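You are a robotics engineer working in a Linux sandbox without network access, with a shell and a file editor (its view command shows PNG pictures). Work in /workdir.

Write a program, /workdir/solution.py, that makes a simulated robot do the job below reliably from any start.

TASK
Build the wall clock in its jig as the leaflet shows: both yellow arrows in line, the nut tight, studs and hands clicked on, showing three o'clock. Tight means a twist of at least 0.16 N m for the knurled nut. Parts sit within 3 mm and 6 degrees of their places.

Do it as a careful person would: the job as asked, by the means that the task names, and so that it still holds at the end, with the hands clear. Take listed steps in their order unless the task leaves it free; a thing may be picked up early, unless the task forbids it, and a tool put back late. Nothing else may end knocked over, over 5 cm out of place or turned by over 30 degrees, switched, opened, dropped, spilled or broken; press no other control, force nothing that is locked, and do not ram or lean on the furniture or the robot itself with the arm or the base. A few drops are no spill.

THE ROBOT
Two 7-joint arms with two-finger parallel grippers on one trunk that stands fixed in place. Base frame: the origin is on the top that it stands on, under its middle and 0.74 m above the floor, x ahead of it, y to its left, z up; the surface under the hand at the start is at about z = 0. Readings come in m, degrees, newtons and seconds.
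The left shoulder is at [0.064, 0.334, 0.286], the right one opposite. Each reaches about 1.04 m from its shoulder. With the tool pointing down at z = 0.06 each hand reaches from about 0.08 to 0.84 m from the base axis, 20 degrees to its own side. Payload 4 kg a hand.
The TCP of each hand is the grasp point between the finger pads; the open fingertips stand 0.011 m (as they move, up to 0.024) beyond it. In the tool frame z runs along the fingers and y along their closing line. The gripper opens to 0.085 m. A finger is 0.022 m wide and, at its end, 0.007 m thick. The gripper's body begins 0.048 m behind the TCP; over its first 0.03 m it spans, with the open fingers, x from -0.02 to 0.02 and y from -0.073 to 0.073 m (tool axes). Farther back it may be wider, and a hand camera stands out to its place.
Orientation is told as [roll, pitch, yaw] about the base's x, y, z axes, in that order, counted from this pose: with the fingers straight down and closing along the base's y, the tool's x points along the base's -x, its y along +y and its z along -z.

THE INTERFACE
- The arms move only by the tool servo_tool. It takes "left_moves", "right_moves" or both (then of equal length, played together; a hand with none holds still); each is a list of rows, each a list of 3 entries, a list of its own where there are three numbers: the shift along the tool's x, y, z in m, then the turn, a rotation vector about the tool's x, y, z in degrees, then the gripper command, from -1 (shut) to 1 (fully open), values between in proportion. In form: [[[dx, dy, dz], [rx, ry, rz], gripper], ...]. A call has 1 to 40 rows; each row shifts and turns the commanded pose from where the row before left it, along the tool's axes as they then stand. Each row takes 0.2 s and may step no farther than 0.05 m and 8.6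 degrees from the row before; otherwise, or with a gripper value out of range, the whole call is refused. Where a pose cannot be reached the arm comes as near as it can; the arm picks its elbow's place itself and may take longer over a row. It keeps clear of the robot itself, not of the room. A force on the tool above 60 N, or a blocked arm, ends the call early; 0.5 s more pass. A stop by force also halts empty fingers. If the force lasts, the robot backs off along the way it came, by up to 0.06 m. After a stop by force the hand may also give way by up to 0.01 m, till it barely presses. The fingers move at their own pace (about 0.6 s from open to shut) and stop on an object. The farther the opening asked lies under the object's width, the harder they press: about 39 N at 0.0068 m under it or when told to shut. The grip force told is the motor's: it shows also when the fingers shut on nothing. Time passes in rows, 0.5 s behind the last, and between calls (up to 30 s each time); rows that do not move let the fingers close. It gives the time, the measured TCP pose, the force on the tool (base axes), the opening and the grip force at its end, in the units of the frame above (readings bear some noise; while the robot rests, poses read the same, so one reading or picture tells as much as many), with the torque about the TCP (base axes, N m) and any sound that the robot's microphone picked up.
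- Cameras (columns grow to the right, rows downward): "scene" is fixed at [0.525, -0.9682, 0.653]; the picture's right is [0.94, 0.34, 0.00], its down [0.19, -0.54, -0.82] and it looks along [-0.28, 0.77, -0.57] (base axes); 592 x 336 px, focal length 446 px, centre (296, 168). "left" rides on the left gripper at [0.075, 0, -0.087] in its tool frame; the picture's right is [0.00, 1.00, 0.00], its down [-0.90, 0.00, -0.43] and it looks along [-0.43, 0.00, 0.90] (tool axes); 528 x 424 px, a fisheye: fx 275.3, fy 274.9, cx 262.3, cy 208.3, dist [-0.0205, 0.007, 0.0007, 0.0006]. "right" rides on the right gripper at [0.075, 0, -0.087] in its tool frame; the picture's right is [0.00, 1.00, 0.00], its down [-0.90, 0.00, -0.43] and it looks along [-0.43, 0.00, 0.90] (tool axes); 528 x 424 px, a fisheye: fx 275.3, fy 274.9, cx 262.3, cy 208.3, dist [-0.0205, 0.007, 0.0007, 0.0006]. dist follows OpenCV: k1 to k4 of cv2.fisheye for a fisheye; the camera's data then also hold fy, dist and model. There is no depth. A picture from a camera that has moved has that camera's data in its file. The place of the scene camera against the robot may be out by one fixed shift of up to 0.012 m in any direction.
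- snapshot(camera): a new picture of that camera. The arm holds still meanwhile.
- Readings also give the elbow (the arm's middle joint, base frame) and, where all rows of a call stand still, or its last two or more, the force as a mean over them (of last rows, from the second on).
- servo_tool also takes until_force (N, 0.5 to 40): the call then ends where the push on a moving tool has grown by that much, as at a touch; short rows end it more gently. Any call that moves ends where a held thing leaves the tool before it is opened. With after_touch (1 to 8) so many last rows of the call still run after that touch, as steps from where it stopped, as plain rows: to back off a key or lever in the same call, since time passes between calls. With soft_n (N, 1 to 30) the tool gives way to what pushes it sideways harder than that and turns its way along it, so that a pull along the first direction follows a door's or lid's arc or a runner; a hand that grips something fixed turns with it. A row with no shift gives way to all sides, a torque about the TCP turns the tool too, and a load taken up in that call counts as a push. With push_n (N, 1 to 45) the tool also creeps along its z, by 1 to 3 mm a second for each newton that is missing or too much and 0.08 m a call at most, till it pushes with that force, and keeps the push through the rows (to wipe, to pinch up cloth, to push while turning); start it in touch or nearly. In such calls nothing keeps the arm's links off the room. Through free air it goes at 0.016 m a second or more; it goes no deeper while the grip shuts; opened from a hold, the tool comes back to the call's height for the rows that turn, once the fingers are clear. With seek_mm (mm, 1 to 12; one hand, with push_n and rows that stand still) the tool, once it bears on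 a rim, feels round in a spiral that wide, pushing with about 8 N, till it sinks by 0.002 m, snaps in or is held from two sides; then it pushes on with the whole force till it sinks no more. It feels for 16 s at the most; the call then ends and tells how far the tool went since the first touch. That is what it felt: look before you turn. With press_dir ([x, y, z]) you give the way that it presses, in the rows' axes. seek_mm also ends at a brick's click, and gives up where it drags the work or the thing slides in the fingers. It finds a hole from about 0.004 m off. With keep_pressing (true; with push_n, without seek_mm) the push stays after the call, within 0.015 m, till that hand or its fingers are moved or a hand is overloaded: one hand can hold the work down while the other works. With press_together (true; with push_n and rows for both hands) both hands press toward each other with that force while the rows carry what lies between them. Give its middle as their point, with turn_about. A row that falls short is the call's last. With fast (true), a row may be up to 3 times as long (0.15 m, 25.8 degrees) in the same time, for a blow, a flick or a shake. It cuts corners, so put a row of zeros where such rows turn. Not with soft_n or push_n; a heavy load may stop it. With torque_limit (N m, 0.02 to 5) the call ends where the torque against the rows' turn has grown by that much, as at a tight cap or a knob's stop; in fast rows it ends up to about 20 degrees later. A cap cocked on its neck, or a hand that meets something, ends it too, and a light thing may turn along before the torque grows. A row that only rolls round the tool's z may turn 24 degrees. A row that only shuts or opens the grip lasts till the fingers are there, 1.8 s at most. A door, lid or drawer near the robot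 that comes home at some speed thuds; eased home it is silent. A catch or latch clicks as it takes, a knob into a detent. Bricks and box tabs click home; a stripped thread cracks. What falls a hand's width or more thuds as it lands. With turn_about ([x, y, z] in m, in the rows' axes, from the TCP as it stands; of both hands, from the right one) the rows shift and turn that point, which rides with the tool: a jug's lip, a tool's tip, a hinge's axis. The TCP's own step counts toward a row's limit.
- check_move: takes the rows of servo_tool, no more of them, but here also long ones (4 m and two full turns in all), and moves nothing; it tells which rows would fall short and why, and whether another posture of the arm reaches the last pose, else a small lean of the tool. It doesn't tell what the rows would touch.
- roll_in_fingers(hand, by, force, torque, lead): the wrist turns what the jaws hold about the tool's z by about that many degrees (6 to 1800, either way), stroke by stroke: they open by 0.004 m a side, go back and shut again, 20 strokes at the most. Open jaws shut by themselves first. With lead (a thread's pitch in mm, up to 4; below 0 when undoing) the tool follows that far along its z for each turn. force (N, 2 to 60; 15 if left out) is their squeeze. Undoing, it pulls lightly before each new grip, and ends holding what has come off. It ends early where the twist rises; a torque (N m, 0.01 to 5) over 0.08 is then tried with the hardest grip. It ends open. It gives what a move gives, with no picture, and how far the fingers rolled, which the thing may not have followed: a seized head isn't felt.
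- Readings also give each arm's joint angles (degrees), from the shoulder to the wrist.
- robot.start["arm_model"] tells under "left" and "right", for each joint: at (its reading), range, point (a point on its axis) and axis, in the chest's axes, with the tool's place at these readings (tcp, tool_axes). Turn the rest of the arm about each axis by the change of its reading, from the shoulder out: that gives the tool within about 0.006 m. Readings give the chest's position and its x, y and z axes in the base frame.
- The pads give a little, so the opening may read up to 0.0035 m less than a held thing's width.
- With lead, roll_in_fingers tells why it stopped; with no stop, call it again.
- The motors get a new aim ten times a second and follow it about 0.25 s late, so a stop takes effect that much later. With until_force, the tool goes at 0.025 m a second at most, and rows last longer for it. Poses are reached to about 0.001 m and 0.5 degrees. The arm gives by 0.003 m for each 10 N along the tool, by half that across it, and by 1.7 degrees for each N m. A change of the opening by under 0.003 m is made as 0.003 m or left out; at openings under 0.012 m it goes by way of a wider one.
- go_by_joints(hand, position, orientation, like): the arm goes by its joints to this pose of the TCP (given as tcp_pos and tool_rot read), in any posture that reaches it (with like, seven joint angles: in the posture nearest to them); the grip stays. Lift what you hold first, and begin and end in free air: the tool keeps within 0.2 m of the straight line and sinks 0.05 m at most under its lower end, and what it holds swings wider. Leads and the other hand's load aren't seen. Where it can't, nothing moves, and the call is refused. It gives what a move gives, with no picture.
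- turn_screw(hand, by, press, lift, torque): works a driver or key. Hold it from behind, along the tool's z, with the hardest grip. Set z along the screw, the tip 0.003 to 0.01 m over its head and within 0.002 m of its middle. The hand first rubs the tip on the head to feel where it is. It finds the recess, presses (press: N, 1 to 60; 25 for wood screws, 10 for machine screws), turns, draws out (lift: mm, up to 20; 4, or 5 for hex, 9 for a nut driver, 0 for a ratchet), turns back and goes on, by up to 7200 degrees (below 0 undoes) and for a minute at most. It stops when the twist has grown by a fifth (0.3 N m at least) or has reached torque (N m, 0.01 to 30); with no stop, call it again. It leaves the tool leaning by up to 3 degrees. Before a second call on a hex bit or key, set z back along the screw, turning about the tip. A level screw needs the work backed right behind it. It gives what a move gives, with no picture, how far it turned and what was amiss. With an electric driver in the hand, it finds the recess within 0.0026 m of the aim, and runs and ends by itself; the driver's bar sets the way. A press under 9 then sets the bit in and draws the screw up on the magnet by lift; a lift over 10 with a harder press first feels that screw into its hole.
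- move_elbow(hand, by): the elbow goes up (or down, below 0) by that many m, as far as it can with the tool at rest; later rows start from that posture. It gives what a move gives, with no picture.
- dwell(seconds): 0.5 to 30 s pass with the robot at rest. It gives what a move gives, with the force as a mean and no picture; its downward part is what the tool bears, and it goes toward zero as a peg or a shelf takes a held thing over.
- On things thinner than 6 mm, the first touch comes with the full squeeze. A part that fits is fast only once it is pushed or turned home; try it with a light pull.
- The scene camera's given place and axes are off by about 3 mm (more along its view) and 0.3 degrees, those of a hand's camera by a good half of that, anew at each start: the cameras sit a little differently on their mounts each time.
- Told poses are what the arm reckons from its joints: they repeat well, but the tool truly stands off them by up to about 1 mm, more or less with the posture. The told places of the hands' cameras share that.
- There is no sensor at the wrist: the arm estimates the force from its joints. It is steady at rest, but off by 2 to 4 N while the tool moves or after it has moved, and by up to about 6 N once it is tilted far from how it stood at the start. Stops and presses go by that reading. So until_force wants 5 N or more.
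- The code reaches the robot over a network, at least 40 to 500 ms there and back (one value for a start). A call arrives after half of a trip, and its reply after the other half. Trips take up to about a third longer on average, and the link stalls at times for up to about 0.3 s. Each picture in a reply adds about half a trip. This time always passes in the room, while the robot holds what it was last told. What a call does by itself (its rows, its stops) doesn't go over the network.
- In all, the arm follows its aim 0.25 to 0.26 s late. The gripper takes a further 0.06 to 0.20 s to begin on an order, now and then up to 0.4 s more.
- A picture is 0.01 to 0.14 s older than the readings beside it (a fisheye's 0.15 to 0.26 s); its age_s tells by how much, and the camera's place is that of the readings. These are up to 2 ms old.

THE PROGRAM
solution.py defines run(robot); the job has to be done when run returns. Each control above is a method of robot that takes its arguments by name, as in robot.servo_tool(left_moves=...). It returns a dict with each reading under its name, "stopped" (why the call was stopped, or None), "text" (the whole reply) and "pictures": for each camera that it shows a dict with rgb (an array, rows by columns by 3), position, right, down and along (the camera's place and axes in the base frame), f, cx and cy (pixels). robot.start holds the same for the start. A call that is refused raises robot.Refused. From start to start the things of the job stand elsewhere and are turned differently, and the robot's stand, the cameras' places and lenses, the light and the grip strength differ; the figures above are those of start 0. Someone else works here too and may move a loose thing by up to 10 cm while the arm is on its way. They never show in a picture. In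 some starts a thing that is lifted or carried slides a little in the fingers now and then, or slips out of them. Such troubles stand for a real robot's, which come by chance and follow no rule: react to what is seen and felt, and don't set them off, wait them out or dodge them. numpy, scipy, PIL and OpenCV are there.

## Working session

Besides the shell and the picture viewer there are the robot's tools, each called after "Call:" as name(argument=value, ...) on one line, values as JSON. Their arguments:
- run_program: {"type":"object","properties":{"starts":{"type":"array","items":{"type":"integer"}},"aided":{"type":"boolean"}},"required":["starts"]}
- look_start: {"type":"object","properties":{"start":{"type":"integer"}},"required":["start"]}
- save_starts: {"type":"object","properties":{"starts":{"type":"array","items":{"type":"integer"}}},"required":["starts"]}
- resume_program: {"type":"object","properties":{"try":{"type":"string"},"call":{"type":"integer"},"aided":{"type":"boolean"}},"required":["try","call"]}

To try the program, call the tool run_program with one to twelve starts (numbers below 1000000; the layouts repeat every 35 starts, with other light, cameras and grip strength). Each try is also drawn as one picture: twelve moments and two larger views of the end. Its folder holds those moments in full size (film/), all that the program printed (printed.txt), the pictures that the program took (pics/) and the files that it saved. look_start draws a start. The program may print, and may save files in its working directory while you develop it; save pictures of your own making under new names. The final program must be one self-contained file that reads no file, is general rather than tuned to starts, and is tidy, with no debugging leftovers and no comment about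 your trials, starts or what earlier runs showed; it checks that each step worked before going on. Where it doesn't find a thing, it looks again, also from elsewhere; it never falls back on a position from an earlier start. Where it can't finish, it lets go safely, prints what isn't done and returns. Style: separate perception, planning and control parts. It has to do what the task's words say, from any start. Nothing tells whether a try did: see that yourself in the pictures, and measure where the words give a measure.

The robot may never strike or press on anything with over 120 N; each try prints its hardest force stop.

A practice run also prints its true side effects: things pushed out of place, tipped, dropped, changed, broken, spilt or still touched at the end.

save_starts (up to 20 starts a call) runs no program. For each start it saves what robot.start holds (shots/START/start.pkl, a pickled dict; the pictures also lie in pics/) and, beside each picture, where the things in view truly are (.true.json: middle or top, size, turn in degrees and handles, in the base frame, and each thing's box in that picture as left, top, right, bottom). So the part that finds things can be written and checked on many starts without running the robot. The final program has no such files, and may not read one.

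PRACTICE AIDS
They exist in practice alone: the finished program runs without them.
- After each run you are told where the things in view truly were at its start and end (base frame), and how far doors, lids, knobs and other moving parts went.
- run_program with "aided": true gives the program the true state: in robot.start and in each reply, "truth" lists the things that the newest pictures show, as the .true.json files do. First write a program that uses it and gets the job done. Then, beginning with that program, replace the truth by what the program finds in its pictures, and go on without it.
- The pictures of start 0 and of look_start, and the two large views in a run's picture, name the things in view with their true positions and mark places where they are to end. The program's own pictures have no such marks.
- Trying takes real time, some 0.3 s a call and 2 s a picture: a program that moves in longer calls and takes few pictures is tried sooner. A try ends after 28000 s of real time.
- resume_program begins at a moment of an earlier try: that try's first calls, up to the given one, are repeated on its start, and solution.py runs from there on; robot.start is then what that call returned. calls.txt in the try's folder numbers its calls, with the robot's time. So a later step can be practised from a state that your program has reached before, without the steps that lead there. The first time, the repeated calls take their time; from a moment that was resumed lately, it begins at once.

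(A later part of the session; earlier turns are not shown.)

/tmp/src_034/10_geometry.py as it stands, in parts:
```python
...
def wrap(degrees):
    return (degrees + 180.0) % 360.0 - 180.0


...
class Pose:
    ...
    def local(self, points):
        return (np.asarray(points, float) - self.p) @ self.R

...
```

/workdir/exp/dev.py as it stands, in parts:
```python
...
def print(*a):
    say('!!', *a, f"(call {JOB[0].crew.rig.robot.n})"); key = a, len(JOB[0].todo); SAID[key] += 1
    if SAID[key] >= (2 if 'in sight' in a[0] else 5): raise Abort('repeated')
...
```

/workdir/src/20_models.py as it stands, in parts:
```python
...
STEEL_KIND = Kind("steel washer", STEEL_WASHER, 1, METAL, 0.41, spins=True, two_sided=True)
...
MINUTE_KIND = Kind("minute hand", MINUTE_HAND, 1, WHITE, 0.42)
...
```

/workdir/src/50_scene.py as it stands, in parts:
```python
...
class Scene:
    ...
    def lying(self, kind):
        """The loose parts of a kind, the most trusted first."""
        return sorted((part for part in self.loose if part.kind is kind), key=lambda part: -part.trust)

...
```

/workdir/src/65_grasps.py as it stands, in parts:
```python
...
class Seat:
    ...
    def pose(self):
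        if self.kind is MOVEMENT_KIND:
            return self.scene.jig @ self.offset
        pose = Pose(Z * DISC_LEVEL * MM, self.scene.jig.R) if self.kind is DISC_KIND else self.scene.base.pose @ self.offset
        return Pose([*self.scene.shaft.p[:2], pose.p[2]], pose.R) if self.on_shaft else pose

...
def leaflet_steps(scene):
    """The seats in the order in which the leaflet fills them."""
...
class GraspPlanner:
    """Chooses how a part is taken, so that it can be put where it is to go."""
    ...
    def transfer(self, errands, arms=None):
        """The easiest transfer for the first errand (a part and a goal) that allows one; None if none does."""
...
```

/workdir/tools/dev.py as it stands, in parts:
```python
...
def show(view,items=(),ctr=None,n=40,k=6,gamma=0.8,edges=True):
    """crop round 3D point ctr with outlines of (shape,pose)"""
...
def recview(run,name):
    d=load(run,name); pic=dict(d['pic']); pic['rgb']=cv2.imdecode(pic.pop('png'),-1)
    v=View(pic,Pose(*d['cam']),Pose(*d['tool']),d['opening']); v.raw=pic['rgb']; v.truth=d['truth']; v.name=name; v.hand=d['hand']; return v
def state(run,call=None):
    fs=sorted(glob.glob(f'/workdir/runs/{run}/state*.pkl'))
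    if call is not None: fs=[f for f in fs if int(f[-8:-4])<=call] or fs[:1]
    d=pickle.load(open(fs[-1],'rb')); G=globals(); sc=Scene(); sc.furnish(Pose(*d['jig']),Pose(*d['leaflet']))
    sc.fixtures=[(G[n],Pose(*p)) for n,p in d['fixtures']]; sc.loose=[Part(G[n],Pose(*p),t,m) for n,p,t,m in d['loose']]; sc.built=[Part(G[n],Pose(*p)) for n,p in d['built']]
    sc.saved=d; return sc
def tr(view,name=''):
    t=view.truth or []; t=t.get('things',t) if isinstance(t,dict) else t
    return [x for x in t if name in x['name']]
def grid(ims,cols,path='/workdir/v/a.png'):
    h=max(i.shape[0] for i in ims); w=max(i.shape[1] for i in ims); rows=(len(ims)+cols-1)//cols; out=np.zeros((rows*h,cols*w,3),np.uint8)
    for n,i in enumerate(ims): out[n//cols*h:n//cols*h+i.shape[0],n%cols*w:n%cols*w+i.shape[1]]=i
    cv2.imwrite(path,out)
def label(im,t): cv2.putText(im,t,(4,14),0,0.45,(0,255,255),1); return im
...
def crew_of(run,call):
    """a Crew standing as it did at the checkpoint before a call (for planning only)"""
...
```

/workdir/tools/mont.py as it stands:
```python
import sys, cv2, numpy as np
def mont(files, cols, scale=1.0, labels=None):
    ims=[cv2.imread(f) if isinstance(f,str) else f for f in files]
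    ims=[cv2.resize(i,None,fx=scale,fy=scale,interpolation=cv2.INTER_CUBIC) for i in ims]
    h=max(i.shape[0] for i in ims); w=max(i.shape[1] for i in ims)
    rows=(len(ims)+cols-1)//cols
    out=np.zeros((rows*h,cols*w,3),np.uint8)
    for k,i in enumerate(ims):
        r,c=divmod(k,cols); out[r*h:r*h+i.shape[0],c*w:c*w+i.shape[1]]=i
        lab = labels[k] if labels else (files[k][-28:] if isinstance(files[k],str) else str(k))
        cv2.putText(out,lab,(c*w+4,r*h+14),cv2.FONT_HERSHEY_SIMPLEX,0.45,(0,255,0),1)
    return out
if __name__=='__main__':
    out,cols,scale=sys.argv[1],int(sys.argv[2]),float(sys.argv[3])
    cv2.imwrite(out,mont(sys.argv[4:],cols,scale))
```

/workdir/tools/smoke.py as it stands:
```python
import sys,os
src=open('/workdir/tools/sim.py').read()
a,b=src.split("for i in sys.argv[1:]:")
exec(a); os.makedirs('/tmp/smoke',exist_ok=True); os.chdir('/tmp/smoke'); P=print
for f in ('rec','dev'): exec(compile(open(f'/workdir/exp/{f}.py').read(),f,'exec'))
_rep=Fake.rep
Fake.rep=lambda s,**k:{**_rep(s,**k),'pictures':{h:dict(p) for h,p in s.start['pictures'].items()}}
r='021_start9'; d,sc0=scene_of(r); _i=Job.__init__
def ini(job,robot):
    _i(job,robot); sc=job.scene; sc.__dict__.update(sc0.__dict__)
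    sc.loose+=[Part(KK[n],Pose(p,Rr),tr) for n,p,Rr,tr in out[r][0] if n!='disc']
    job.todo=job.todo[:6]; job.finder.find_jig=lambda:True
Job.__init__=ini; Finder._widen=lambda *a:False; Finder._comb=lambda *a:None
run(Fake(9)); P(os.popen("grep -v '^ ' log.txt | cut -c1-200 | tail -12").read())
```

```bash
cd /workdir && cat > /tmp/w2.py <<'EOF'
exec(open('/workdir/tools/dev.py').read())
for r,c in (('032_start108',333),('032_start110',281),('032_start116',238)):
    cr=crew_of(r,c); sc=cr.scene; seat=leaflet_steps(sc)[3]; w=sc.lying(STEEL_KIND)[0]; t0=time.time()
    t=GraspPlanner(cr).transfer([(w,seat)])
    print(r,'none' if t is None else f"{t.arm.hand} cost {t.cost:.1f} slant {t.grasp.slant:.0f} cover {t.grasp.grip.least_cover} spare {t.grasp.spare*1000:.1f}",'%.1f'%(time.time()-t0))
EOF
OMP_NUM_THREADS=1 python3 /tmp/w2.py 2>&1 | tail -8 &
sed -e 's/job.todo=job.todo\[:6\]/done=job.todo[:5]; job.todo=job.todo[-2:]; [(sc.loose.remove(sc.lying(s.kind)[0]), sc.built.append(Part(s.kind,s.pose))) for s in done]; job.finder.take_inventory=lambda:True/' -e 's/tail -12/tail -40/' tools/smoke.py > tools/smoke2.py; OMP_NUM_THREADS=1 timeout 300 python3 tools/smoke2.py 2>&1 | grep -v refit | tail -30; wait; for r in 108 110 116; do grep '^!!' runs/032_start$r/log.txt | grep -i steel; done
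```

```text
== hour hand t=0 call 0
> move hour hand@[ -56.  -156.3   18. ] tilt 0 yaw -90.0 tr 0.77 -> hour hand right cost 1.1 slant 0 spare 6.0 w 14.0
> confirm v0005 True hour hand@[ -56.  -156.3   18. ] tilt 0 yaw -90.0 tr 0.77 cpu 0.0
> load v0012 hour hand score 1.00 shift [0. 0. 0.] turn [0. 0. 0.]
> finish hour hand@[ 0.  -0.  85.4] tilt 0 yaw -90.0 tr 1.00
> hand v0019 hour hand score 1.00 yaw 6.0 cpu 0.0
> drive home True swing -6.0 cpu 0.1
> hand v0033 hour hand score 1.00 yaw 0.0 cpu 0.0
== minute hand t=51 call 33
> move minute hand@[  -0.2 -171.     8.2] tilt 2 yaw -85.9 tr 0.72 -> minute hand right cost 2.8 slant 11 spare 2.0 w 14.0
> confirm v0037 True minute hand@[  -0.2 -171.     8.2] tilt 2 yaw -85.9 tr 0.72 cpu 0.0
> load v0043 minute hand score 1.00 shift [0. 0. 0.] turn [0. 0. 0.]
> finish minute hand@[ 0.  -0.  88.2] tilt 0 yaw 0.0 tr 1.00
> hand v0050 minute hand score 1.00 yaw 6.0 cpu 0.0
> drive home True swing -6.0 cpu 0.1
> hand v0064 minute hand score 1.00 yaw 0.0 cpu 0.0
!! The clock is built. (call 66)
!! END 103.45499999999998 cpu 2.244803725 MB 106

032_start108 right cost 1.5 slant 0 cover 0.3 spare 6.0 1.1
032_start110 right cost 2.7 slant 34 cover 0.3 spare 6.0 2.1
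032_start116 left cost 4.8 slant 50 cover 0.3 spare 6.0 1.0
```

```bash
cd /workdir && cat src/50_scene.py; cat src/82_search.py
```

```text
# ======================================================================================
# Perception: what is known of the scene
# ======================================================================================

SURE, LENIENCE = 0.08, 0.75


class Part:
    """A part with its pose. Trust is how well pictures bore it out; it sinks as tries on it fail."""

    def __init__(self, kind, pose, trust=1.0, measured=True):
        self.kind, self.pose, self.trust, self.measured = kind, pose, trust, measured

    @property
    def body(self):
        return self.kind.shape, self.pose

    @property
    def middle(self):
        return self.pose.apply(self.kind.middle)

    def covers(self, point, eye):
        """Whether the part lies on the line of sight through a point."""
        beyond = point + unit(point - eye) * 0.03
        return self.kind.shape.hides(self.pose.local(eye), self.pose.local([beyond]), 2.2 * MM)[0]


class Scene:
    """The fixtures, the parts that lie about, and the parts that are built in."""

    def __init__(self):
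        self.jig = self.leaflet = None
        self.room = [(TABLE, Pose()), (UNSEEN, Pose()), *TRUNK]
        self.fixtures = []
        self.loose = []
        self.built = []
        self.last_stops, self.failures, self.false_alarms = [], [], []

    def furnish(self, jig, leaflet):
        self.jig, self.leaflet = jig, leaflet
        self.room = [(TABLE, Pose()), (LEAFLET_STAND, leaflet), (BACK_WALL, Pose(leaflet.p, jig.R)),
                     (SIDE_WALL, jig), *TRUNK]
        self.fixtures = [(JIG, jig)]

    def lying(self, kind):
        """The loose parts of a kind, the most trusted first."""
        return sorted((part for part in self.loose if part.kind is kind), key=lambda part: -part.trust)

    def wanted(self, kind):
        """How many parts of a kind are still to be built in."""
        return kind.count - sum(part.kind is kind for part in self.built)

    def missing(self, kind):
        """How many of the wanted parts of a kind haven't been found for sure."""
        return max(0, self.wanted(kind) - sum(part.trust > kind.least_score + SURE for part in self.lying(kind)))

    def failures_at(self, part):
        """How often a part has been tried in vain where it lies."""
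        return sum(apart(part.middle, place) < 4 * MM for place in self.failures)

    def supports(self):
        """What small parts may lie on or be hidden by."""
        return self.fixtures + [part.body for part in self.built + self.lying(DISC_KIND)]

    def screens(self):
        """What stands high enough to hide parts from above."""
        return self.room[1:] + [body for body in self.supports() if body[0] not in (TRAY, RACK)]

    def bodies(self, but=None):
        return self.room + self.fixtures + [part.body for part in self.built + self.loose if part is not but]

    def ground(self, points):
        """The height of what lies under each point."""
        tops = [(shape.top_under(pose.local(points)), pose.p[2]) for shape, pose in self.supports()]
        return np.max([np.where(top > 0, top + level, 0.0) for top, level in tops], 0)

    def over_hole(self, point):
        """Whether a point lies over one of the disc's holes, whose rings look much like white studs."""
        holes = np.array(list(HOUR_SPOTS.values())) * MM
        return any(apart(pose.apply(holes), point).min() < 8 * MM for shape, pose in self.supports() if shape is DISC)

    def settled(self, kind, pose):
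        """A measured pose, lowered or raised onto what the part nearly rests on."""
        feet = pose.apply(kind.feet)
        gap = (feet[:, 2] - self.ground(feet)).min()
        return pose.raised(-gap) if abs(gap) < 2.6 * MM else pose

    @property
    def base(self):
        """What the next parts are built onto: the movement, and later the disc."""
        return [part for part in self.built if part.kind in (MOVEMENT_KIND, DISC_KIND)][-1]

    @property
    def shaft(self):
        return self.built[0].pose

    def refit_clock(self, view, screens=()):
        """Follows the clock, which has some play in its jig, in a picture; tells whether that showed it."""
        def refit(shape, part, guesses, play, twist):
            hiding = [*screens, *(other.body for other in self.built
                                  if other is not part and not (shape is STUD_RING and other.kind in STUD_KINDS))]
            return max((fit_outline(shape, guess, [view], (play, play, 0.1), (0.05, 0.05, twist), screens=hiding,
                                    reaches=(reach, 0.6 * reach, 3, 2, 1.5, 1.5)) for guess, reach in guesses),
                       key=lambda fit: fit.score)

        def follow(part, fit, parts):
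            motion = Pose.level([*fit.pose.p[:2], part.pose.p[2]], fit.pose.yaw) @ part.pose.inverse()
            for each in parts:
                each.pose = motion @ each.pose

        movement, base = self.built[0], self.base
        if base is not movement:
            disc = refit(DISC, base, [(base.pose, 4), (base.pose, 12)], 3, 3)
            if disc.score < 0.35:
                return False
            follow(base, disc, self.built)
            studs = None if self.wanted(WHITE_KIND) else refit(STUD_RING, base, [(base.pose, 4), (base.pose, 8)], 0.5, 3)
            if studs and studs.score > 0.35 and studs.length > 80:
                follow(base, studs, self.built)
        guesses = [(movement.pose.shifted(offset), 4) for offset in [0 * X, *(2 * MM * COMPASS[::2])]]
        shaft = refit(SHAFT, movement, guesses, 2, 0.05)
        seen = shaft.score > 0.42 and shaft.length > 15 and apart(shaft.pose.p, base.pose.p) < (
            4 * MM if base is movement else 2 * MM)
        if seen:
            follow(movement, shaft, [part for part in self.built if part.kind not in (DISC_KIND, *STUD_KINDS)])
        return seen or base is not movement

    def confirm(self, part, view):
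        """Brings a loose part's pose up to date from one picture; tells whether it may still be there."""
        look, kind = CloseLook([view], self.supports()), part.kind
        points = part.pose.apply(kind.shape.points)
        if view.shows(points + unit(view.camera.p - points) * 4 * MM, self.supports()).mean() < 0.55:
            return True
        fit = max((look.judge(kind, fit_outline(
            kind.shape, part.pose, [view], (2, 2, 0.1), (0.1, 0.1, 8), reaches=(reach, 3, 2, 1.5, 1.5),
            screens=self.supports(), tint=finish.tint).pose, finish)
            for reach in (3, 7) for finish in (kind.finish, Finish(None, kind.finish.hue))), key=lambda fit: fit.score)
        part.measured = fit.score > 0.65 * kind.least_score
        if part.measured:
            part.pose = fit.pose
            return True
        self.false_alarms.append(part.middle)
        return any(apart(part.middle, place) < 4 * MM for place in self.false_alarms[:-1])

    def find_on_seat(self, kind, seat, views):
        """The best fit for a part that sits on its seat or stands straight above it."""
        look = CloseLook(views, self.supports())
        play = 2.5 if kind is MOVEMENT_KIND else 0.4
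        return max((look.judge(kind, fit_outline(
            kind.shape, seat.raised(height * MM), views, (play, play, 1), (0.3, 0.3, 4), screens=self.supports(),
            reaches=(2 + 2 * play, 3, 2, 1.5, 1.5), tint=kind.finish.tint).pose)
            for height in range(0, 3 if kind is MOVEMENT_KIND else 24, 2)), key=lambda fit: fit.score)

    def find_hand(self, kind, seat, views):
        """The best fit for a hand on its seat, whichever way it points."""
        screens = [body for body in self.supports() if body[0] is not kind.shape]
        return max((fit_outline(kind.shape, seat @ Pose.level(Z * lift * MM, yaw), views, (0.7, 0.7, 0.7), (0.3, 0.3, 4),
                                screens=screens, tint=kind.finish.tint)
                    for yaw in range(-42, 43, 3) for lift in ((0.5, 7) if kind is HOUR_KIND else (0.5,))),
                   key=lambda fit: fit.score)

    def take_stock(self, views, place, radius, hints=(), lenient=False):
        """Brings the list of loose parts round a place into line with close pictures of it.

        Hints are parts that may lie there, roughly as given. Less proof will do where a part lay before, or if lenient.
        """
        look, eye = CloseLook(views, self.supports()), views[0].camera.p
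        plans = [Plan(view, place, radius + 0.045, self.room[1:]) for view in views]

        def within(point, slack=0.0):
            return apart(point, place) < radius + slack and all(
                view.shows(point[None] + unit(view.camera.p - point) * 0.016, self.screens())[0] for view in views)

        def rivals(kind):
            """The parts whose place in the pictures a part of this kind can't share."""
            built = [part for part in self.built if part.kind in STUD_KINDS + HAND_KINDS
                     or (part.kind.two_sided and kind in STUD_KINDS)]
            return built + [part for part in self.loose if part.kind is not DISC_KIND]

        def fits_for(kind, others):
            """Fits for the parts of a kind that were known or hinted at, and for those that show from above."""
            fits = [look.judge(kind, look.refine(kind, part.pose)) for part in stale if part.kind is kind]
            leads = [(match.score, match.pose, plan.view) for plan in plans
                     for match in plan.matches(kind.shape, kind.middle, usual_rests(kind), kind.finish, kind.count + 2)
                     if match.score > 0.3 and within(match.pose.apply(kind.middle), 0.008)]
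            leads += [(0.0, part.pose, views[0]) for part in hints if part.kind is kind]
            for score, pose, view in sorted(leads, key=lambda lead: -lead[0]):
                if not any(part.covers(pose.apply(kind.middle), view.camera.p) for part in others) and (
                        score == 0.0 or look.glimpse(kind, pose, view) > 0.5 * kind.least_score):
                    fits.append(look.recognise(kind, pose, view.camera.p))
                    others = others + [Part(kind, fits[-1].pose)] * (fits[-1].score > kind.least_score + SURE)
            return fits

        def believed(kind, fit):
            """The part that a fit stands for; None if it isn't borne out well enough."""
            part = Part(kind, fit.pose, fit.score * look.likelihood(kind, fit.pose) ** 0.2)
            earlier = [other for other in known if other.kind is kind and apart(other.middle, part.middle) < 0.02]
            if kind.two_sided and earlier and earlier[0].pose.axis @ part.pose.axis < 0:
                part.pose = kind.turned_over(part.pose)
            part.pose, part.trust = self.settled(kind, part.pose), part.trust * 0.85 ** self.failures_at(part)
            bar = kind.least_score + 0.2 * self.over_hole(part.pose.p)
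            return part if part.trust > bar * (LENIENCE if earlier or lenient else 1.0) else None

        known, stale = self.loose, [part for part in self.loose if part.kind is not DISC_KIND and within(part.middle)]
        self.loose = [part for part in known if part not in stale]
        found = []
        for kind in filter(self.missing, SMALL_KINDS):
            plain = [part for _, part in found if part.trust > 0.55 and part.kind.radius > 1.3 * kind.radius]
            parts = [(look.merit(kind, fit), believed(kind, fit)) for fit in fits_for(kind, rivals(kind) + plain)]
            found += [(merit, part) for merit, part in parts if part]
        for _, part in sorted(found, key=lambda entry: -entry[0]):
            if not any(part.covers(other.middle, eye) or other.covers(part.middle, eye) for other in rivals(part.kind)):
                self.loose.append(part)


def find_hole(view, seat, screens):
    """The middle of the hole at a stud's seat, as far as a picture shows it better than the whole disc does."""
    fit = fit_outline(HOLE_RING, seat, [view], (1, 1, 0.05), (0.01,) * 3, reaches=(3, 2, 1.5, 1.5), screens=screens)
    return fit.pose.p if fit.score > 0.33 and fit.length > 35 and apart(fit.pose.p, seat.p) < 1.6 * MM else seat.p


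def measure_load(view, load):
    """A held part's pose in the tool frame, as it shows between the fingers; it may have slid down in them."""
    look, kind = CloseLook([view], []), load.kind
    swing = (6, 4, 3) if kind in WASHER_KINDS else (0.4, 2.5, 3)

    def option(slide, spin, reach, tint):
        guess = (view.tool @ load.pose @ Pose.level(Z * 0, spin)).raised(-slide * MM)
        pose = fit_outline(kind.shape, guess, [view], (2, 0.4, 0.3 + 0.1 * slide), swing, view.tool.R,
                           (reach, 3, 2, 1.5, 1.5), tint=tint).pose
        fit = Fit(view.tool.inverse() @ pose, look.judge(kind, pose, Finish(tint)).score)
        return fit.score * np.exp(-(apart(pose.p, guess.p) / (6 * MM)) ** 2) * (0.85 if slide or spin else 1.0), fit

    slides = () if kind in WASHER_KINDS else np.arange(2, min(10, kind.shape.high[2] / MM - 1), 2)
    spins = (-12, -8, -4, 4, 8, 12) if kind in HAND_KINDS else ()
    starts = [(0, 0, 3), (0, 0, 7), *((slide, 0, 3) for slide in slides), *((0, spin, 3) for spin in spins)]
    return max((option(*start, tint) for start in starts for tint in {None, kind.finish.tint}),
               key=lambda entry: entry[0])[1]


class Survey:
    """Pictures from high up of the table round a place, and the spots in them that may hold a part."""

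    SHARP = 1.75 * MM

    def __init__(self, scene, centre, radius, spin=0.0):
        self.scene, self.centre, self.radius, self.spin = scene, centre, radius, spin
        self.views, self.aims, self.checked = [], [], collections.defaultdict(list)
        self._matches = {}

    def next_aim(self):
        """Where to point the camera next; None once all has been seen."""
        ticks = np.arange(-self.radius, self.radius, 0.03)
        cells = np.stack(np.meshgrid(self.centre[0] + ticks, self.centre[1] + ticks, [0.012]), -1).reshape(-1, 3)
        cells = cells[(apart(cells, self.centre) < self.radius) & (cells[:, 0] > -0.05)]
        for shape, pose in self.scene.room[1:] + self.scene.supports():
            for height in (0.006, 0.045):
                cells = cells[shape.distance(pose.local(cells + Z * height)) > 4 * MM]
        for aim in self.aims:
            cells = cells[apart(cells, aim) > 0.07]
        for view in self.views:
            near = np.linalg.norm(cells - view.camera.p, axis=1) < self.SHARP * view.focal[0]
            cells = cells[~(view.shows(cells, self.scene.screens()) & near)]
        if not len(cells):
            return None
        worth = np.exp(-(apart(cells, self.centre) / (0.6 * self.radius)) ** 2)
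        gain = np.exp(-(apart(cells[:, None], cells) / 0.13) ** 2) @ worth
        self.aims.append(cells[gain.argmax()] * [1.0, 1.0, 0.0])
        return self.aims[-1]

    def _redraw(self, view):
        plans = [Plan(view, view.at_height(view.centre - [0, 60], 0.012), 0.33, self.scene.screens())]
        if self.scene.built:
            top = self.scene.ground(self.scene.jig.apply([[0.04, 0.0, 0.075]]))[0]
            plans.append(Plan(view, self.scene.jig.p + Z * (top + 0.006), 0.1, self.scene.room[1:]))
        return plans

    def _match(self, view, kind):
        matches = [match for plan in self._redraw(view)
                   for match in plan.matches(kind.shape, kind.middle, usual_rests(kind), kind.finish, 6 + kind.count)]
        look = CloseLook([view], [])
        return [Fit(match.pose, (match.score + look.glimpse(kind, match.pose, view)) / 2) for match in matches]

    def best_sighting(self, kind, in_vain):
        """The most promising sighting of a kind that hasn't had a close look yet, as a part; nil trust if none.

        Spots that have been looked at in vain before count for less.
        """
        def weighed(match):
            visits = sum(apart(match.pose.apply(kind.middle), spot) < 0.015 for spot in in_vain)
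            return Part(kind, match.pose, match.score * 0.8 ** (visits + 2 * self.scene.over_hole(match.pose.p)))

        known = [part for part in self.scene.loose + self.scene.built if part.kind in SMALL_KINDS]
        self._matches.update({(view, kind): self._match(view, kind) for view in self.views
                              if (view, kind) not in self._matches})
        sightings = [(weighed(match), view) for view in self.views for match in self._matches[view, kind]]
        for part, view in sorted(sightings, key=lambda sighting: -sighting[0].trust):
            if (apart(part.middle, self.centre) < self.radius
                    and all(apart(part.middle, spot) > 0.02 for spot in self.checked[kind])
                    and not any(other.covers(part.middle, view.camera.p) for other in known)):
                return part
        return Part(kind, Pose(), 0.0)


# ======================================================================================
# Control: looking about
# ======================================================================================

class Finder:
    """Takes the cameras to wherever the scene isn't known well enough."""

    OVERVIEWS = [(0.25, 0.0, 0.4), (0.3, 0.2, 0.4), (0.3, -0.2, 0.4), (0.4, 0.0, 0.42)]
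    FROM_HIGH, FROM_NEAR = (0.34, 0.30, 0.38), (0.18, 0.21, 0.25)
    BENCH_RADIUS = 0.56
    JIG_NOOKS = [(75, 32), (20, 62), (-35, 62), (-62, 0), (-35, -62), (20, -62), (75, -32)]

    def __init__(self, crew):
        self.crew, self.scene = crew, crew.scene
        self.unseen_fixtures = [(RACK, 0.012, 0.75), (TRAY, 0.008, 0.55)]
        self.inspected, self.in_vain = [], collections.defaultdict(list)

    def find_jig(self):
        """Finds the jig and the leaflet from high up, and calibrates both cameras on the jig."""
        crew, scene = self.crew, self.scene
        for arm in crew.arms():
            if arm.pose.p[2] < 0.34:
                arm.glide(arm.pose.raised(0.36 - arm.pose.p[2]))
        for place in self.OVERVIEWS:
            try:
                arm, posture, _ = crew.easiest(lambda _: [[Pose(place, tool_down(side))] for side in (180, 150, 210)])
                crew.go(arm, posture)
            except Setback:
                continue
            view = crew.look(arm)
            jig = find_fixture(view, JIG, POCKET_FLOOR * MM, TRUNK)
            leaflet = find_leaflet(view, jig.pose)
            if jig.score > 0.45 and leaflet.score > 0.6:
                scene.furnish(jig.pose, leaflet.pose)
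                first, second = (crew.calibrate(arm) for arm in crew.arms())
                scene.furnish(first.toward(second, 0.5), leaflet.pose)
                return True
        raise NotFound("the jig and the leaflet aren't in sight")

    def take_inventory(self):
        """Finds the other fixtures and as many of the parts as show; the rest is searched for when its turn comes."""
        survey = Survey(self.scene, self.scene.jig.p, self.BENCH_RADIUS)
        while (self.unseen_fixtures or self.scene.missing(DISC_KIND)) and self._widen(survey):
            self._note_fixtures(survey.views[-1])
            self._note_disc(survey.views[-1])
        for kind in SMALL_KINDS:
            self._comb(kind, survey)
        return True

    def look_into_nooks(self, kinds, spared=0):
        """Inspects the jig's plate, where parts show badly, while more than so many of some kind are missing."""
        for nook in self.JIG_NOOKS:
            if any(self.scene.missing(kind) > spared for kind in kinds):
                with contextlib.suppress(Setback):
                    self.inspect(self.scene.jig.apply(np.r_[nook, 12] * MM), lenient=True)

    def _widen(self, survey):
        """Adds a picture to a survey; tells whether there was anything left to see."""
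        while (aim := survey.next_aim()) is not None:
            try:
                survey.views += self.crew.look_at(aim, self.FROM_HIGH, spin=survey.spin)
                return True
            except Setback:
                continue
        return False

    def _note_fixtures(self, view):
        for entry in list(self.unseen_fixtures):
            shape, level, least_score = entry
            fit = find_fixture(view, shape, level, self.scene.room[1:] + self.scene.supports())
            if fit.score > least_score:
                self.scene.fixtures.append((shape, fit.pose))
                self.unseen_fixtures.remove(entry)

    def _note_disc(self, view):
        if self.scene.missing(DISC_KIND):
            fit = find_disc(view, self.scene.room[1:])
            if fit.score > DISC_KIND.least_score:
                self._inspect_disc(fit.pose)

    def _inspect_disc(self, rough):
        scene = self.scene
        scene.loose = [part for part in scene.loose if part.kind is not DISC_KIND]
        fit = measure_disc(self._close_pictures(rough.p + Z * DISC_THICKNESS * MM, 0.07), rough, scene.room[1:])
        if fit.score > DISC_KIND.least_score:
            scene.loose.append(Part(DISC_KIND, fit.pose))
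            raised = fit.pose.p[2] > 0.03 and apart(fit.pose.p, scene.jig.p) > JIG_SHADOW
            if raised and all(shape is not PEDESTAL for shape, _ in scene.fixtures):
                scene.fixtures.append((PEDESTAL, Pose(fit.pose.p * [1.0, 1.0, 0.0])))

    def _close_pictures(self, place, farther=0.0):
        """Two pictures of a place, from another side if it has been looked at over and over."""
        visits = sum(apart(place, other) < 0.02 for other in self.inspected)
        self.inspected.append(place)
        distances, spin = np.add(self.FROM_NEAR, farther), 100.0 * max(0, visits - 1)
        try:
            return self.crew.look_at(place, distances, 0.12, spin=spin)
        except Setback:
            return self.crew.look_at(place, distances, 0.06, spin=spin)

    def inspect(self, place, hints=(), lenient=False):
        """Brings what is known round a place up to date."""
        self.scene.take_stock(self._close_pictures(place), place, 0.05, hints, lenient)

    def _comb(self, kind, survey, spared=0):
        """Inspects a survey's likely spots until no more than so many parts of a kind are missing."""
        misses = 0
        while self.scene.missing(kind) > spared and misses < 6:
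            sighting = survey.best_sighting(kind, self.in_vain[kind])
            if sighting.trust < 0.45 + 0.05 * misses and self._widen(survey):
                continue
            if sighting.trust < 0.17:
                return
            before = self.scene.missing(kind)
            survey.checked[kind].append(sighting.middle)
            with contextlib.suppress(Setback):
                self.inspect(sighting.middle, [sighting])
            if self.scene.missing(kind) >= before:
                misses += 1
                self.in_vain[kind].append(sighting.middle)

    def _search(self, kind, place, spared):
        """Looks for a part round a place, then on the whole bench, then once more from other sides."""
        bench = self.scene.jig.p, self.BENCH_RADIUS
        for area in ((place, 0.2), bench, (*bench, 120.0)):
            survey = Survey(self.scene, *area)
            if kind is DISC_KIND:
                while self.scene.missing(kind) and self._widen(survey):
                    self._note_disc(survey.views[-1])
            else:
                self._comb(kind, survey, spared)
                if area is bench:
                    self.look_into_nooks([kind], spared)

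    def refresh(self):
        """Measures the parts that may have moved, and searches for those that have gone."""
        for part in [part for part in self.scene.loose if not part.measured]:
            if part not in self.scene.loose:
                continue
            known, missing = len(self.scene.lying(part.kind)), self.scene.missing(part.kind)
            if part.kind is DISC_KIND:
                self._inspect_disc(part.pose)
            else:
                self.inspect(part.middle, [part])
                self.scene.loose = [other for other in self.scene.loose if other is not part]
            if len(self.scene.lying(part.kind)) < known:
                self._search(part.kind, part.middle, missing)

    def parts(self, kind):
        """The loose parts of a kind, freshly measured where need be; there is at least one."""
        self.refresh()
        if not self.scene.lying(kind):
            self._search(kind, self.scene.jig.p, self.scene.wanted(kind) - 1)
        if not self.scene.lying(kind):
            raise NotFound(f"no {kind.name} is in sight")
        return self.scene.lying(kind)
```

```bash
cd /workdir && cat src/40_finding.py; grep -v '^ ' runs/035_start189/log.txt | awk '/== minute/{f=1} f' | cut -c1-210 | head -40
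```

```text
# ======================================================================================
# Perception: finding things
# ======================================================================================

COMPASS = np.array([direction(angle) for angle in range(0, 360, 45)])


def edge_field(colour, finish, blur):
    """Edges beside a hue as complex numbers of size 0 to 1: up the tint, or with doubled angle for any step."""
    rise_y, rise_x = np.gradient(finish.tint(colour) if finish.tint else colour, axis=(0, 1))
    field = rise_x + 1j * rise_y
    if not finish.tint:
        field = (field ** 2).sum(-1)
        field /= np.sqrt(np.abs(field)) + 1e-9
    size = np.abs(field).astype(np.float32)
    field /= np.sqrt(size ** 2 + (0.7 * cv2.dilate(size, np.ones((7, 7), np.uint8))) ** 2 + 0.04 ** 2) / 1.22
    if finish.hue:
        field *= cv2.dilate(cv2.blur(finish.hue(colour).astype(np.float32), (2, 2)), np.ones((5, 5), np.uint8))
    return cv2.GaussianBlur(np.dstack([field.real, field.imag]).astype(np.float32), (0, 0), blur)


def edge_template(inward, finish):
    """What the edge field holds on an outline with these inward normals."""
    angles = np.arctan2(inward[:, 1], inward[:, 0]) * (1 if finish.tint else 2)
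    return np.c_[np.cos(angles), np.sin(angles)]


def colour_gap(first, second):
    """How different two colours look; a change of hue counts for more than one of shade."""
    shade = (first - second).mean(-1)
    return np.hypot(shade, 3.0 * np.linalg.norm(first - second - shade[..., None], axis=-1))


def correlate(field, offsets, template, low, high):
    """For the cells from low to high: how well an edge field bears out an outline at these offsets from them."""
    cells = np.round(offsets).astype(int)
    first, last = cells.min(0), cells.max(0)
    kernel = np.zeros((*(last - first + 1)[::-1], 2), np.float32)
    np.add.at(kernel, tuple((cells - first).T[::-1]), template / len(cells))
    shift = np.c_[np.eye(2), -(low + first)]
    window = cv2.warpAffine(field, shift, tuple(map(int, high - low + last - first + 1)), flags=cv2.INTER_NEAREST)
    return cv2.matchTemplate(window, kernel, cv2.TM_CCORR)


class Plan:
    """A picture redrawn as if seen from straight above a level plane."""

    def __init__(self, view, centre, span, screens=()):
        self.view = view
        self.cell = float(np.clip(view.pixel_size(centre) * 1.1, 1 * MM, 2 * MM))
        ticks = np.arange(-span, span, self.cell)
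        self.corner = centre - [span, span, 0.0]
        coarse = np.stack(np.meshgrid(centre[0] + ticks[::4], centre[1] + ticks[::4], centre[2:]), -1)[:, :, 0]
        shown = view.shows(coarse.reshape(-1, 3), screens).reshape(coarse.shape[:2]).astype(np.uint8)
        shown = cv2.resize(shown, (len(ticks), len(ticks)), interpolation=cv2.INTER_NEAREST)
        self.shown = cv2.erode(shown, np.ones((5, 5), np.uint8))
        pixels = cv2.warpAffine(view.project(coarse).astype(np.float32), 4 * np.eye(2, 3), self.shown.shape,
                                borderMode=cv2.BORDER_REPLICATE)
        self.colour = np.log(view.sample(pixels) + 0.05)

    def matches(self, shape, middle, rotations, finish=PLAIN, count=1):
        """The best places for a shape's outline from above, with the shape's given point on the plane."""
        field = edge_field(self.colour, finish, 0.8) * self.shown[..., None]
        best, which = np.full(self.shown.shape, -1.0, np.float32), np.zeros(self.shown.shape, np.uint8)
        for number, rotation in enumerate(rotations):
            points, tangents = shape.outline(Pose(-rotation @ middle, rotation), Z * 50.0)
            keep = (np.abs(tangents[:, 2]) < 0.9) & (np.abs(points[:, 2]) < 0.012)
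            score = correlate(field, points[keep, :2] / self.cell, edge_template(np.cross(Z, tangents[keep]), finish),
                              np.zeros(2), np.array(best.shape[::-1]) - 1)
            which[score > best] = number
            best = np.maximum(best, score)
        peaks = np.argwhere((best == cv2.dilate(best, np.ones((9, 9), np.uint8))) & (best > 0.1))
        peaks = sorted(map(tuple, peaks), key=lambda cell: -best[cell])[:count]
        return [Fit(Pose(self.corner + self.cell * np.r_[cell[::-1], 0.0] - rotations[which[cell]] @ middle,
                         rotations[which[cell]]), float(best[cell])) for cell in peaks]


def find_fixture(view, shape, level, screens):
    """The best place for a jig, tray or rack in a picture from high up; level is the height of its top."""
    plan = Plan(view, view.at_height(view.centre - [0, 40], level), 0.42, screens)
    fits = [fit_outline(shape, match.pose, [view], (5, 5, 0.1), (0.1, 0.1, 4), screens=screens)
            for match in plan.matches(shape, Z * level, yaws(5), count=4)]
    return max((fit for fit in fits if view.shows(fit.pose.apply(shape.points), screens).mean() > 0.8),
               key=lambda fit: fit.score, default=Fit(Pose(), 0.0))


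def find_leaflet(view, jig):
    """The best place for the white sheet that leans back behind the jig."""
    guesses = [jig @ Pose([ahead, aside, 0.0], turn(Y, LEAFLET_LEAN))
               for ahead in np.arange(0.14, 0.32, 0.02) for aside in np.arange(-0.18, 0.19, 0.03)]
    fits = [fit_outline(LEAFLET, guess, [view], (15, 20, 0.1), (0.1, 0.1, 3), jig.R, (10, 6, 3, 2), tint=whiteness)
            for guess in guesses]
    return max(fits, key=lambda fit: fit.score * fit.length)


def measure_disc(views, rough, screens=()):
    """The disc near a rough pose, turned to its yellow arrow; the score is nil if no arrow shows."""
    depth = 6 if len(views) > 1 else 0.1
    pose = fit_outline(DISC, rough, views, (8, 8, depth), (0.1, 0.1, 0.1), reaches=(10, 6, 3), screens=screens).pose
    angles = np.arange(0.0, 360.0, 2.0)
    ring = pose.apply([(ARROW_RING * direction(angle) + DISC_THICKNESS * Z) * MM for angle in angles])
    yellow = np.zeros(len(angles))
    for view in views:
        colour = np.log(view.sample(view.project(ring)) + 0.05)
        tinge = colour[:, :2].min(1) - colour[:, 2]
        yellow = np.maximum(yellow, (tinge - max(0.0, np.median(tinge))) * view.shows(ring, screens))
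    yellow = sum(np.roll(yellow, step) for step in range(-2, 3)) / 5
    if yellow.max() < 0.22:
        return Fit(pose, 0.0)
    pose = pose @ Pose.level(np.zeros(3), angles[yellow.argmax()])
    return fit_outline(DISC, pose, views, (3, 3, depth), (0.1, 0.1, 3), screens=screens)


def find_disc(view, screens):
    """The best place for the disc, on its pedestal or on the table, in a picture from high up."""
    top = Z * DISC_THICKNESS * MM
    plans = [Plan(view, view.at_height(view.centre - [0, 40], level + top[2]), 0.42, screens)
             for level in (PEDESTAL.high[2], 0.0)]
    fits = [measure_disc([view], match.pose, screens)
            for plan in plans for match in plan.matches(DISC, top, [np.eye(3)], count=2)]
    return max(fits, key=lambda fit: fit.score, default=Fit(Pose(), 0.0))


def yaws(step, rotation=np.eye(3)):
    return [turn(Z, yaw) @ rotation for yaw in np.arange(0.0, 360.0, step)]


def usual_rests(kind):
    """The ways in which a part most often lies."""
    if kind.two_sided:
        return [np.eye(3), *(yaws(36, turn(Y, 55))[:5] if kind is STEEL_KIND else [])]
    if kind.spins:
        return [np.eye(3), *yaws(30, turn(Y, 90)), *(yaws(45, turn(Y, 45)) if kind is GOLD_KIND else [])]
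    return yaws(6) + ([] if kind is MOVEMENT_KIND else yaws(6, turn(X, 90)))


def all_rests(kind, seen):
    """The ways in which a part may lie whose outline from above looks as with the given rotation."""
    if kind.spins:
        tilts = np.arange(0, 91 if kind.two_sided else 181, 15)
        return [rotation for tilt in tilts
                for rotation in yaws(360.0 / max(1, round(20 * np.sin(np.radians(tilt)))), turn(Y, tilt))]
    if kind is MOVEMENT_KIND:
        return [turn(Z, yaw) @ seen for yaw in (-4, 0, 4, 86, 90, 94, 176, 180, 184, 266, 270, 274)]
    return [turn(Z, heading(seen[:, 0]) + back + yaw) @ turn(Y, pitch) @ turn(X, roll)
            for back in (0, 180) for yaw in (-8, -4, 0, 4, 8) for pitch in (-40, -25, -12, 0, 12, 25, 40)
            for roll in (0, 45, -45, 90, -90, 180)]


def steady_variants(kind, pose):
    """The steady poses of a round part whose thickest portion lies where it does in a given pose."""
    centre = Z * kind.shape.high[2] / 2
    rotations = [turn(Z, heading(pose.axis) + back) @ turn(Y, tilt) for tilt, back in ((0, 0), (90, 0), (90, 180), (180, 0))]
    return [Pose(pose.apply(centre) - rotation @ centre, rotation) for rotation in rotations]


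class CloseLook:
    """Pictures of one place from close by, in which parts are recognised and measured."""

    def __init__(self, views, supports):
        self.views, self.supports = views, supports
        self.field = functools.lru_cache(maxsize=None)(
            lambda view, finish, blur: edge_field(np.log(view.rgb + 0.05), finish, blur))
        self.hue = functools.lru_cache(maxsize=None)(
            lambda view, finish: finish.hue(np.log(view.rgb + 0.05)).astype(np.float32))

    @staticmethod
    def _outline(view, kind, pose):
        """Points on a part's outline, their pixels, and the inward normals there."""
        points, tangents = kind.shape.outline(pose, view.camera.p)
        pixels = view.project(points)
        return points, pixels, unit(view.project(points + tangents * 1e-5) - pixels)[:, ::-1] * [1.0, -1.0]

    def judge(self, kind, pose, finish=None):
        """How well the pictures bear out a part at a pose (up to 1), and the length of its outline in sight."""
        finish = finish or kind.finish
        findings, total = [], 0
        for view in self.views:
            points, pixels, inward = self._outline(view, kind, pose)
            shown = view.shows(points + unit(view.camera.p - points) * 2 * MM, self.supports)
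            total, pixels, inward = total + len(points), pixels[shown], inward[shown]
            if not shown.any():
                return Fit(pose, 0.0)
            inside, outside = pixels + 1.7 * inward, pixels - 2.2 * inward
            agreement = (view.sample(pixels, self.field(view, finish, 0.6)) * edge_template(inward, finish)).sum(1)
            contrast = colour_gap(*(np.log(view.sample(side) + 0.05) for side in (inside, outside)))
            hue = view.sample(inside, self.hue(view, finish)) if finish.hue else np.ones(len(inside))
            findings.append(np.c_[agreement, ramp(contrast, 0.0, 0.3), hue, inward])
        findings = np.vstack(findings)
        facing = np.maximum(0.0, findings[:, 3:] @ COMPASS[:, :2].T) ** 2
        agreement, _, hue = findings[:, :3].mean(0)
        least_agreement, least_contrast = np.sort(findings[:, :2].T @ facing / (facing.sum(0) + 1.0))[:, :3].mean(1)
        score = ((agreement + least_agreement) / 2 * ramp(least_contrast, 0.3, 0.78) * ramp(hue, 0.2, 0.6)
                 * ramp(len(findings) / total, 0.3, 0.55))
        return Fit(pose, max(0.0, float(score)), len(findings) * kind.shape.spacing / len(self.views))

    def _candidates(self, kind, spot, eye, rotations):
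        """Rough poses, the best first, for a part whose middle lies near the line of sight to a spot."""
        sight = shortest_turn(Z, eye - spot)
        across = np.arange(-1.0, 1.01, 0.125) * max(0.008, 0.3 * kind.radius)
        places = spot + np.stack(np.meshgrid(across, across, np.arange(-16, 17) * MM), -1).reshape(-1, 3) @ sight.T
        scores = np.zeros((len(rotations), len(places)), np.float32)
        for view in self.views:
            field, centre = self.field(view, kind.finish, 1.0), view.project(spot)
            cells = np.round(np.clip(view.project(places), centre - 60, centre + 60)).astype(int)
            low, high = cells.min(0), cells.max(0)
            for row, rotation in zip(scores, rotations):
                _, pixels, inward = self._outline(view, kind, Pose(spot - rotation @ kind.middle, rotation))
                match = correlate(field, pixels - centre, edge_template(inward, kind.finish), low, high)
                row += match[tuple((cells - low).T[::-1])] * len(pixels) ** 0.4
        return [Pose(places[scores[i].argmax()] - rotations[i] @ kind.middle, rotations[i])
                for i in np.argsort(-scores.max(1))]

    def refine(self, kind, pose, finish=None):
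        tip = 0.1 if kind.is_steady(pose.R) else 8.0
        return fit_outline(kind.shape, pose, self.views, (2, 2, 3), (tip, tip, 12), reaches=(3, 2.5, 2, 1.5, 1.5),
                           screens=self.supports, tint=(finish or kind.finish).tint).pose

    def glimpse(self, kind, pose, view):
        """How well one picture alone bears out a part near a rough pose."""
        single = copy.copy(self)
        single.views = [view]
        return single.judge(kind, single.refine(kind, pose)).score

    def likelihood(self, kind, pose):
        """From 0 to 1; low for a part that would hover, sink into something, topple or stand on its head."""
        feet = pose.apply(kind.feet)
        for shape, place in self.supports:
            feet = feet[~shape.in_hole(place.local(feet))]
        if not len(feet):
            return 0.0
        gaps = np.min([feet[:, 2]] + [shape.distance(place.local(feet)) for shape, place in self.supports], 0)
        touching = gaps < max(gaps.min(), 0.0) + 1.5 * MM
        overhang = ((feet[touching] - pose.apply(kind.shape.points.mean(0))) @ COMPASS.T).min(0).max()
        propped = np.ptp((feet[:, 2] - gaps)[touching]) > 2.5 * MM
        rests = max(np.exp(-(gaps.min() / (3 * MM)) ** 2), 0.45 if gaps.min() > 0 else 0.1) * (gaps.min() > -4.5 * MM)
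        steady = 1.0 if kind.is_steady(pose.R) else 0.88 if propped else 0.55 if pose.tilt > 25 else 0.25
        upside_down = pose.tilt > 125 and not kind.two_sided and kind is not GOLD_KIND
        return rests * steady * (1.0 - 0.4 * ramp(overhang, 1 * MM, 3 * MM)) * (0.8 if upside_down else 1.0)

    def merit(self, kind, fit):
        """How much of the pictures a fit explains, and how likely it is."""
        return fit.score ** 3 * fit.length * self.likelihood(kind, fit.pose)

    def recognise(self, kind, rough, eye):
        """The pose of a part that best explains the pictures near a rough one, which was seen from the eye."""
        poses = self._candidates(kind, rough.apply(kind.middle), eye, all_rests(kind, rough.R))
        if self.judge(kind, self.refine(kind, poses[0])).score < 0.4 * kind.least_score:
            return Fit(rough, 0.0)
        groups = collections.defaultdict(list)
        for pose in poses:
            steady = kind.is_steady(pose.R)
            group = groups[round(pose.tilt / 45) if steady else None]
            if len(group) < (2 if steady else 4) and all(kind.turn_between(pose, other) > 25 for other in group):
                group.append(pose)
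        merit = functools.partial(self.merit, kind)
        best = max((self.judge(kind, self.refine(kind, pose)) for group in groups.values() for pose in group), key=merit)
        variants = steady_variants(kind, best.pose) if kind.spins else []
        best = max([best, *(self.judge(kind, self.refine(kind, pose)) for pose in variants)], key=merit)
        return self._right_way_up(kind, best) if kind is WHITE_KIND and abs(best.pose.axis[2]) > 0.99 else best

    def _right_way_up(self, kind, fit):
        """Settles whether a stud stands on its pin or on its head, whose side may look darker than the table."""
        options = [self.judge(kind, self.refine(kind, pose, finish), finish)
                   for pose in (fit.pose, kind.turned_over(fit.pose))
                   for finish in (kind.finish, Finish(None, kind.finish.hue))]
        return Fit(max(options, key=functools.partial(self.merit, kind)).pose, fit.score, fit.length)
== minute hand t=2925 call 1481
> move minute hand@[ -17.7 -174.5   11.4] tilt 28 yaw -89.6 tr 0.67 -> minute hand left cost 1.5 slant 0 spare 6.0 w 14.0
> confirm v1485 True minute hand@[ -18.  -174.1   11.4] tilt 28 yaw -91.5 tr 0.67 cpu 0.3
!! Setback: the fingers missed the minute hand. (call 1491)
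== minute hand t=2941 call 1492
> stock ['v1495', 'v1498'] at [ -19.3 -199.1   27.4]: ['minu 0.67'] minute hand@[ -23.7 -172.4   21.4] tilt 90 yaw -86.7 tr 0.41 cpu 6.4
> move minute hand@[ -23.7 -172.4   21.4] tilt 90 yaw -86.7 tr 0.41 -> rest 55 right cost 4.7 slant 90 spare 6.0 w 7.0
> confirm v1504 True minute hand@[ -21.4 -172.    21.4] tilt 90 yaw -88.3 tr 0.41 cpu 0.3
== minute hand t=3002 call 1516
> stock ['v1519', 'v1522'] at [-156.1  -56.2   32.9]: ['minu 1.00']  cpu 2.8
> search minute hand missing 1 spared 0
> stock ['v1535', 'v1538'] at [   6.8 -147.    12.2]: ['minu 0.45']  cpu 4.8
> stock ['v1541', 'v1544'] at [-23.8  83.8  71.9]: ['minu 0.29']  cpu 2.9
> stock ['v1547', 'v1550'] at [-30.2 -88.6  72. ]: ['minu 0.20']  cpu 2.7
> stock ['v1553', 'v1556'] at [-43.   73.8  71.9]: ['minu 0.19']  cpu 2.8
!! ABORT time
!! END 3100.8 cpu 538.817265605 MB 199
```

```bash
cd /workdir && cat > /tmp/w3.py <<'EOF'
exec(open('/workdir/tools/dev.py').read())
r='035_start189'; sc=state(r,1516); vs=[recview(r,n) for n in ('v1504','v1519','v1522')]
for v in vs: print(v.name,[(np.round(sc.jig.local(np.array(t['centre']))*1000),t.get('tilt'),t.get('yaw')) for t in tr(v,'minute')])
p=sc.lying(MINUTE_KIND)[0]; print(np.round(sc.jig.local(p.middle)*1000),p.pose.tilt,np.round(p.pose.R,2), wrap(p.pose.yaw-sc.jig.yaw))
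grid([label(show(v,[p.body],p.middle,n=90,k=2),v.name) for v in vs[1:]],2)
EOF
OMP_NUM_THREADS=1 python3 /tmp/w3.py; sed -n 270,300p src/65_grasps.py
```

```text
v1504 [(array([ -17., -197.,   24.]), 90, 136.0)]
v1519 [(array([-141.,  -49.,    5.]), 90, 31.0)]
v1522 [(array([-141.,  -49.,    5.]), 90, 31.0)]
[-156.  -56.   33.] 54.90006148488923 [[ 0.59 -0.11 -0.8 ]
 [ 0.42  0.89  0.19]
 [ 0.69 -0.45  0.58]] -9.817328895555278
    USUAL_LEANS, FURTHER_LEANS = (0, 12, 31, 45, 58), (6, 18, 24, 35, 40, 51, 62)

    def __init__(self, crew):
        self.crew, self.scene = crew, crew.scene
        self.failed = []

    def _stigma(self, tool):
        """What it costs to try much the same grasp as one that failed."""
        return 1.5 * sum(tool.gap(other)[0] < 0.012 and tool.gap(other)[1] < 25 for other in self.failed)

    @staticmethod
    def _tool_axes(pose, line, leans):
        """The ways (in the part's frame) in which the tool may stand with its pads closing along a line."""
        up = pose.R[2]
        if abs(angle_between(up, line) - 90) > MAX_INCLINE:
            return []
        down = unit(line * (line @ up) - up)
        approaches = [turn(line, signed) @ down for lean in leans for signed in sorted({lean, -lean}, reverse=True)]
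        if abs(line[2]) < 0.01 and pose.tilt < 55 and 0 in leans:
            approaches = [-Z, *(approach for approach in approaches if angle_between(approach, -Z) > 6)]
        return [np.array([np.cross(line, approach), line, approach]).T for approach in approaches]

    def _place_pads(self, pose, grip, axes, floor, spare):
        """Tool poses that cover enough of a patch with the fingertips above both floors, each with its cost.

        The first covers it best; the others keep the pads as far to either side, or as high, as will do.
        """
        sides, depths = self.SIDES.ravel(), self.DEPTHS.ravel()
        patch = (grip.patch - grip.centre) @ axes
        beside = np.abs(patch[:, :1] - sides) < PAD_HALF_WIDTH - 2 * MM
        cover, sure_cover = ((beside & (patch[:, 2:] < depths - slack)).mean(0) for slack in (0.0, 1.2 * MM))
```

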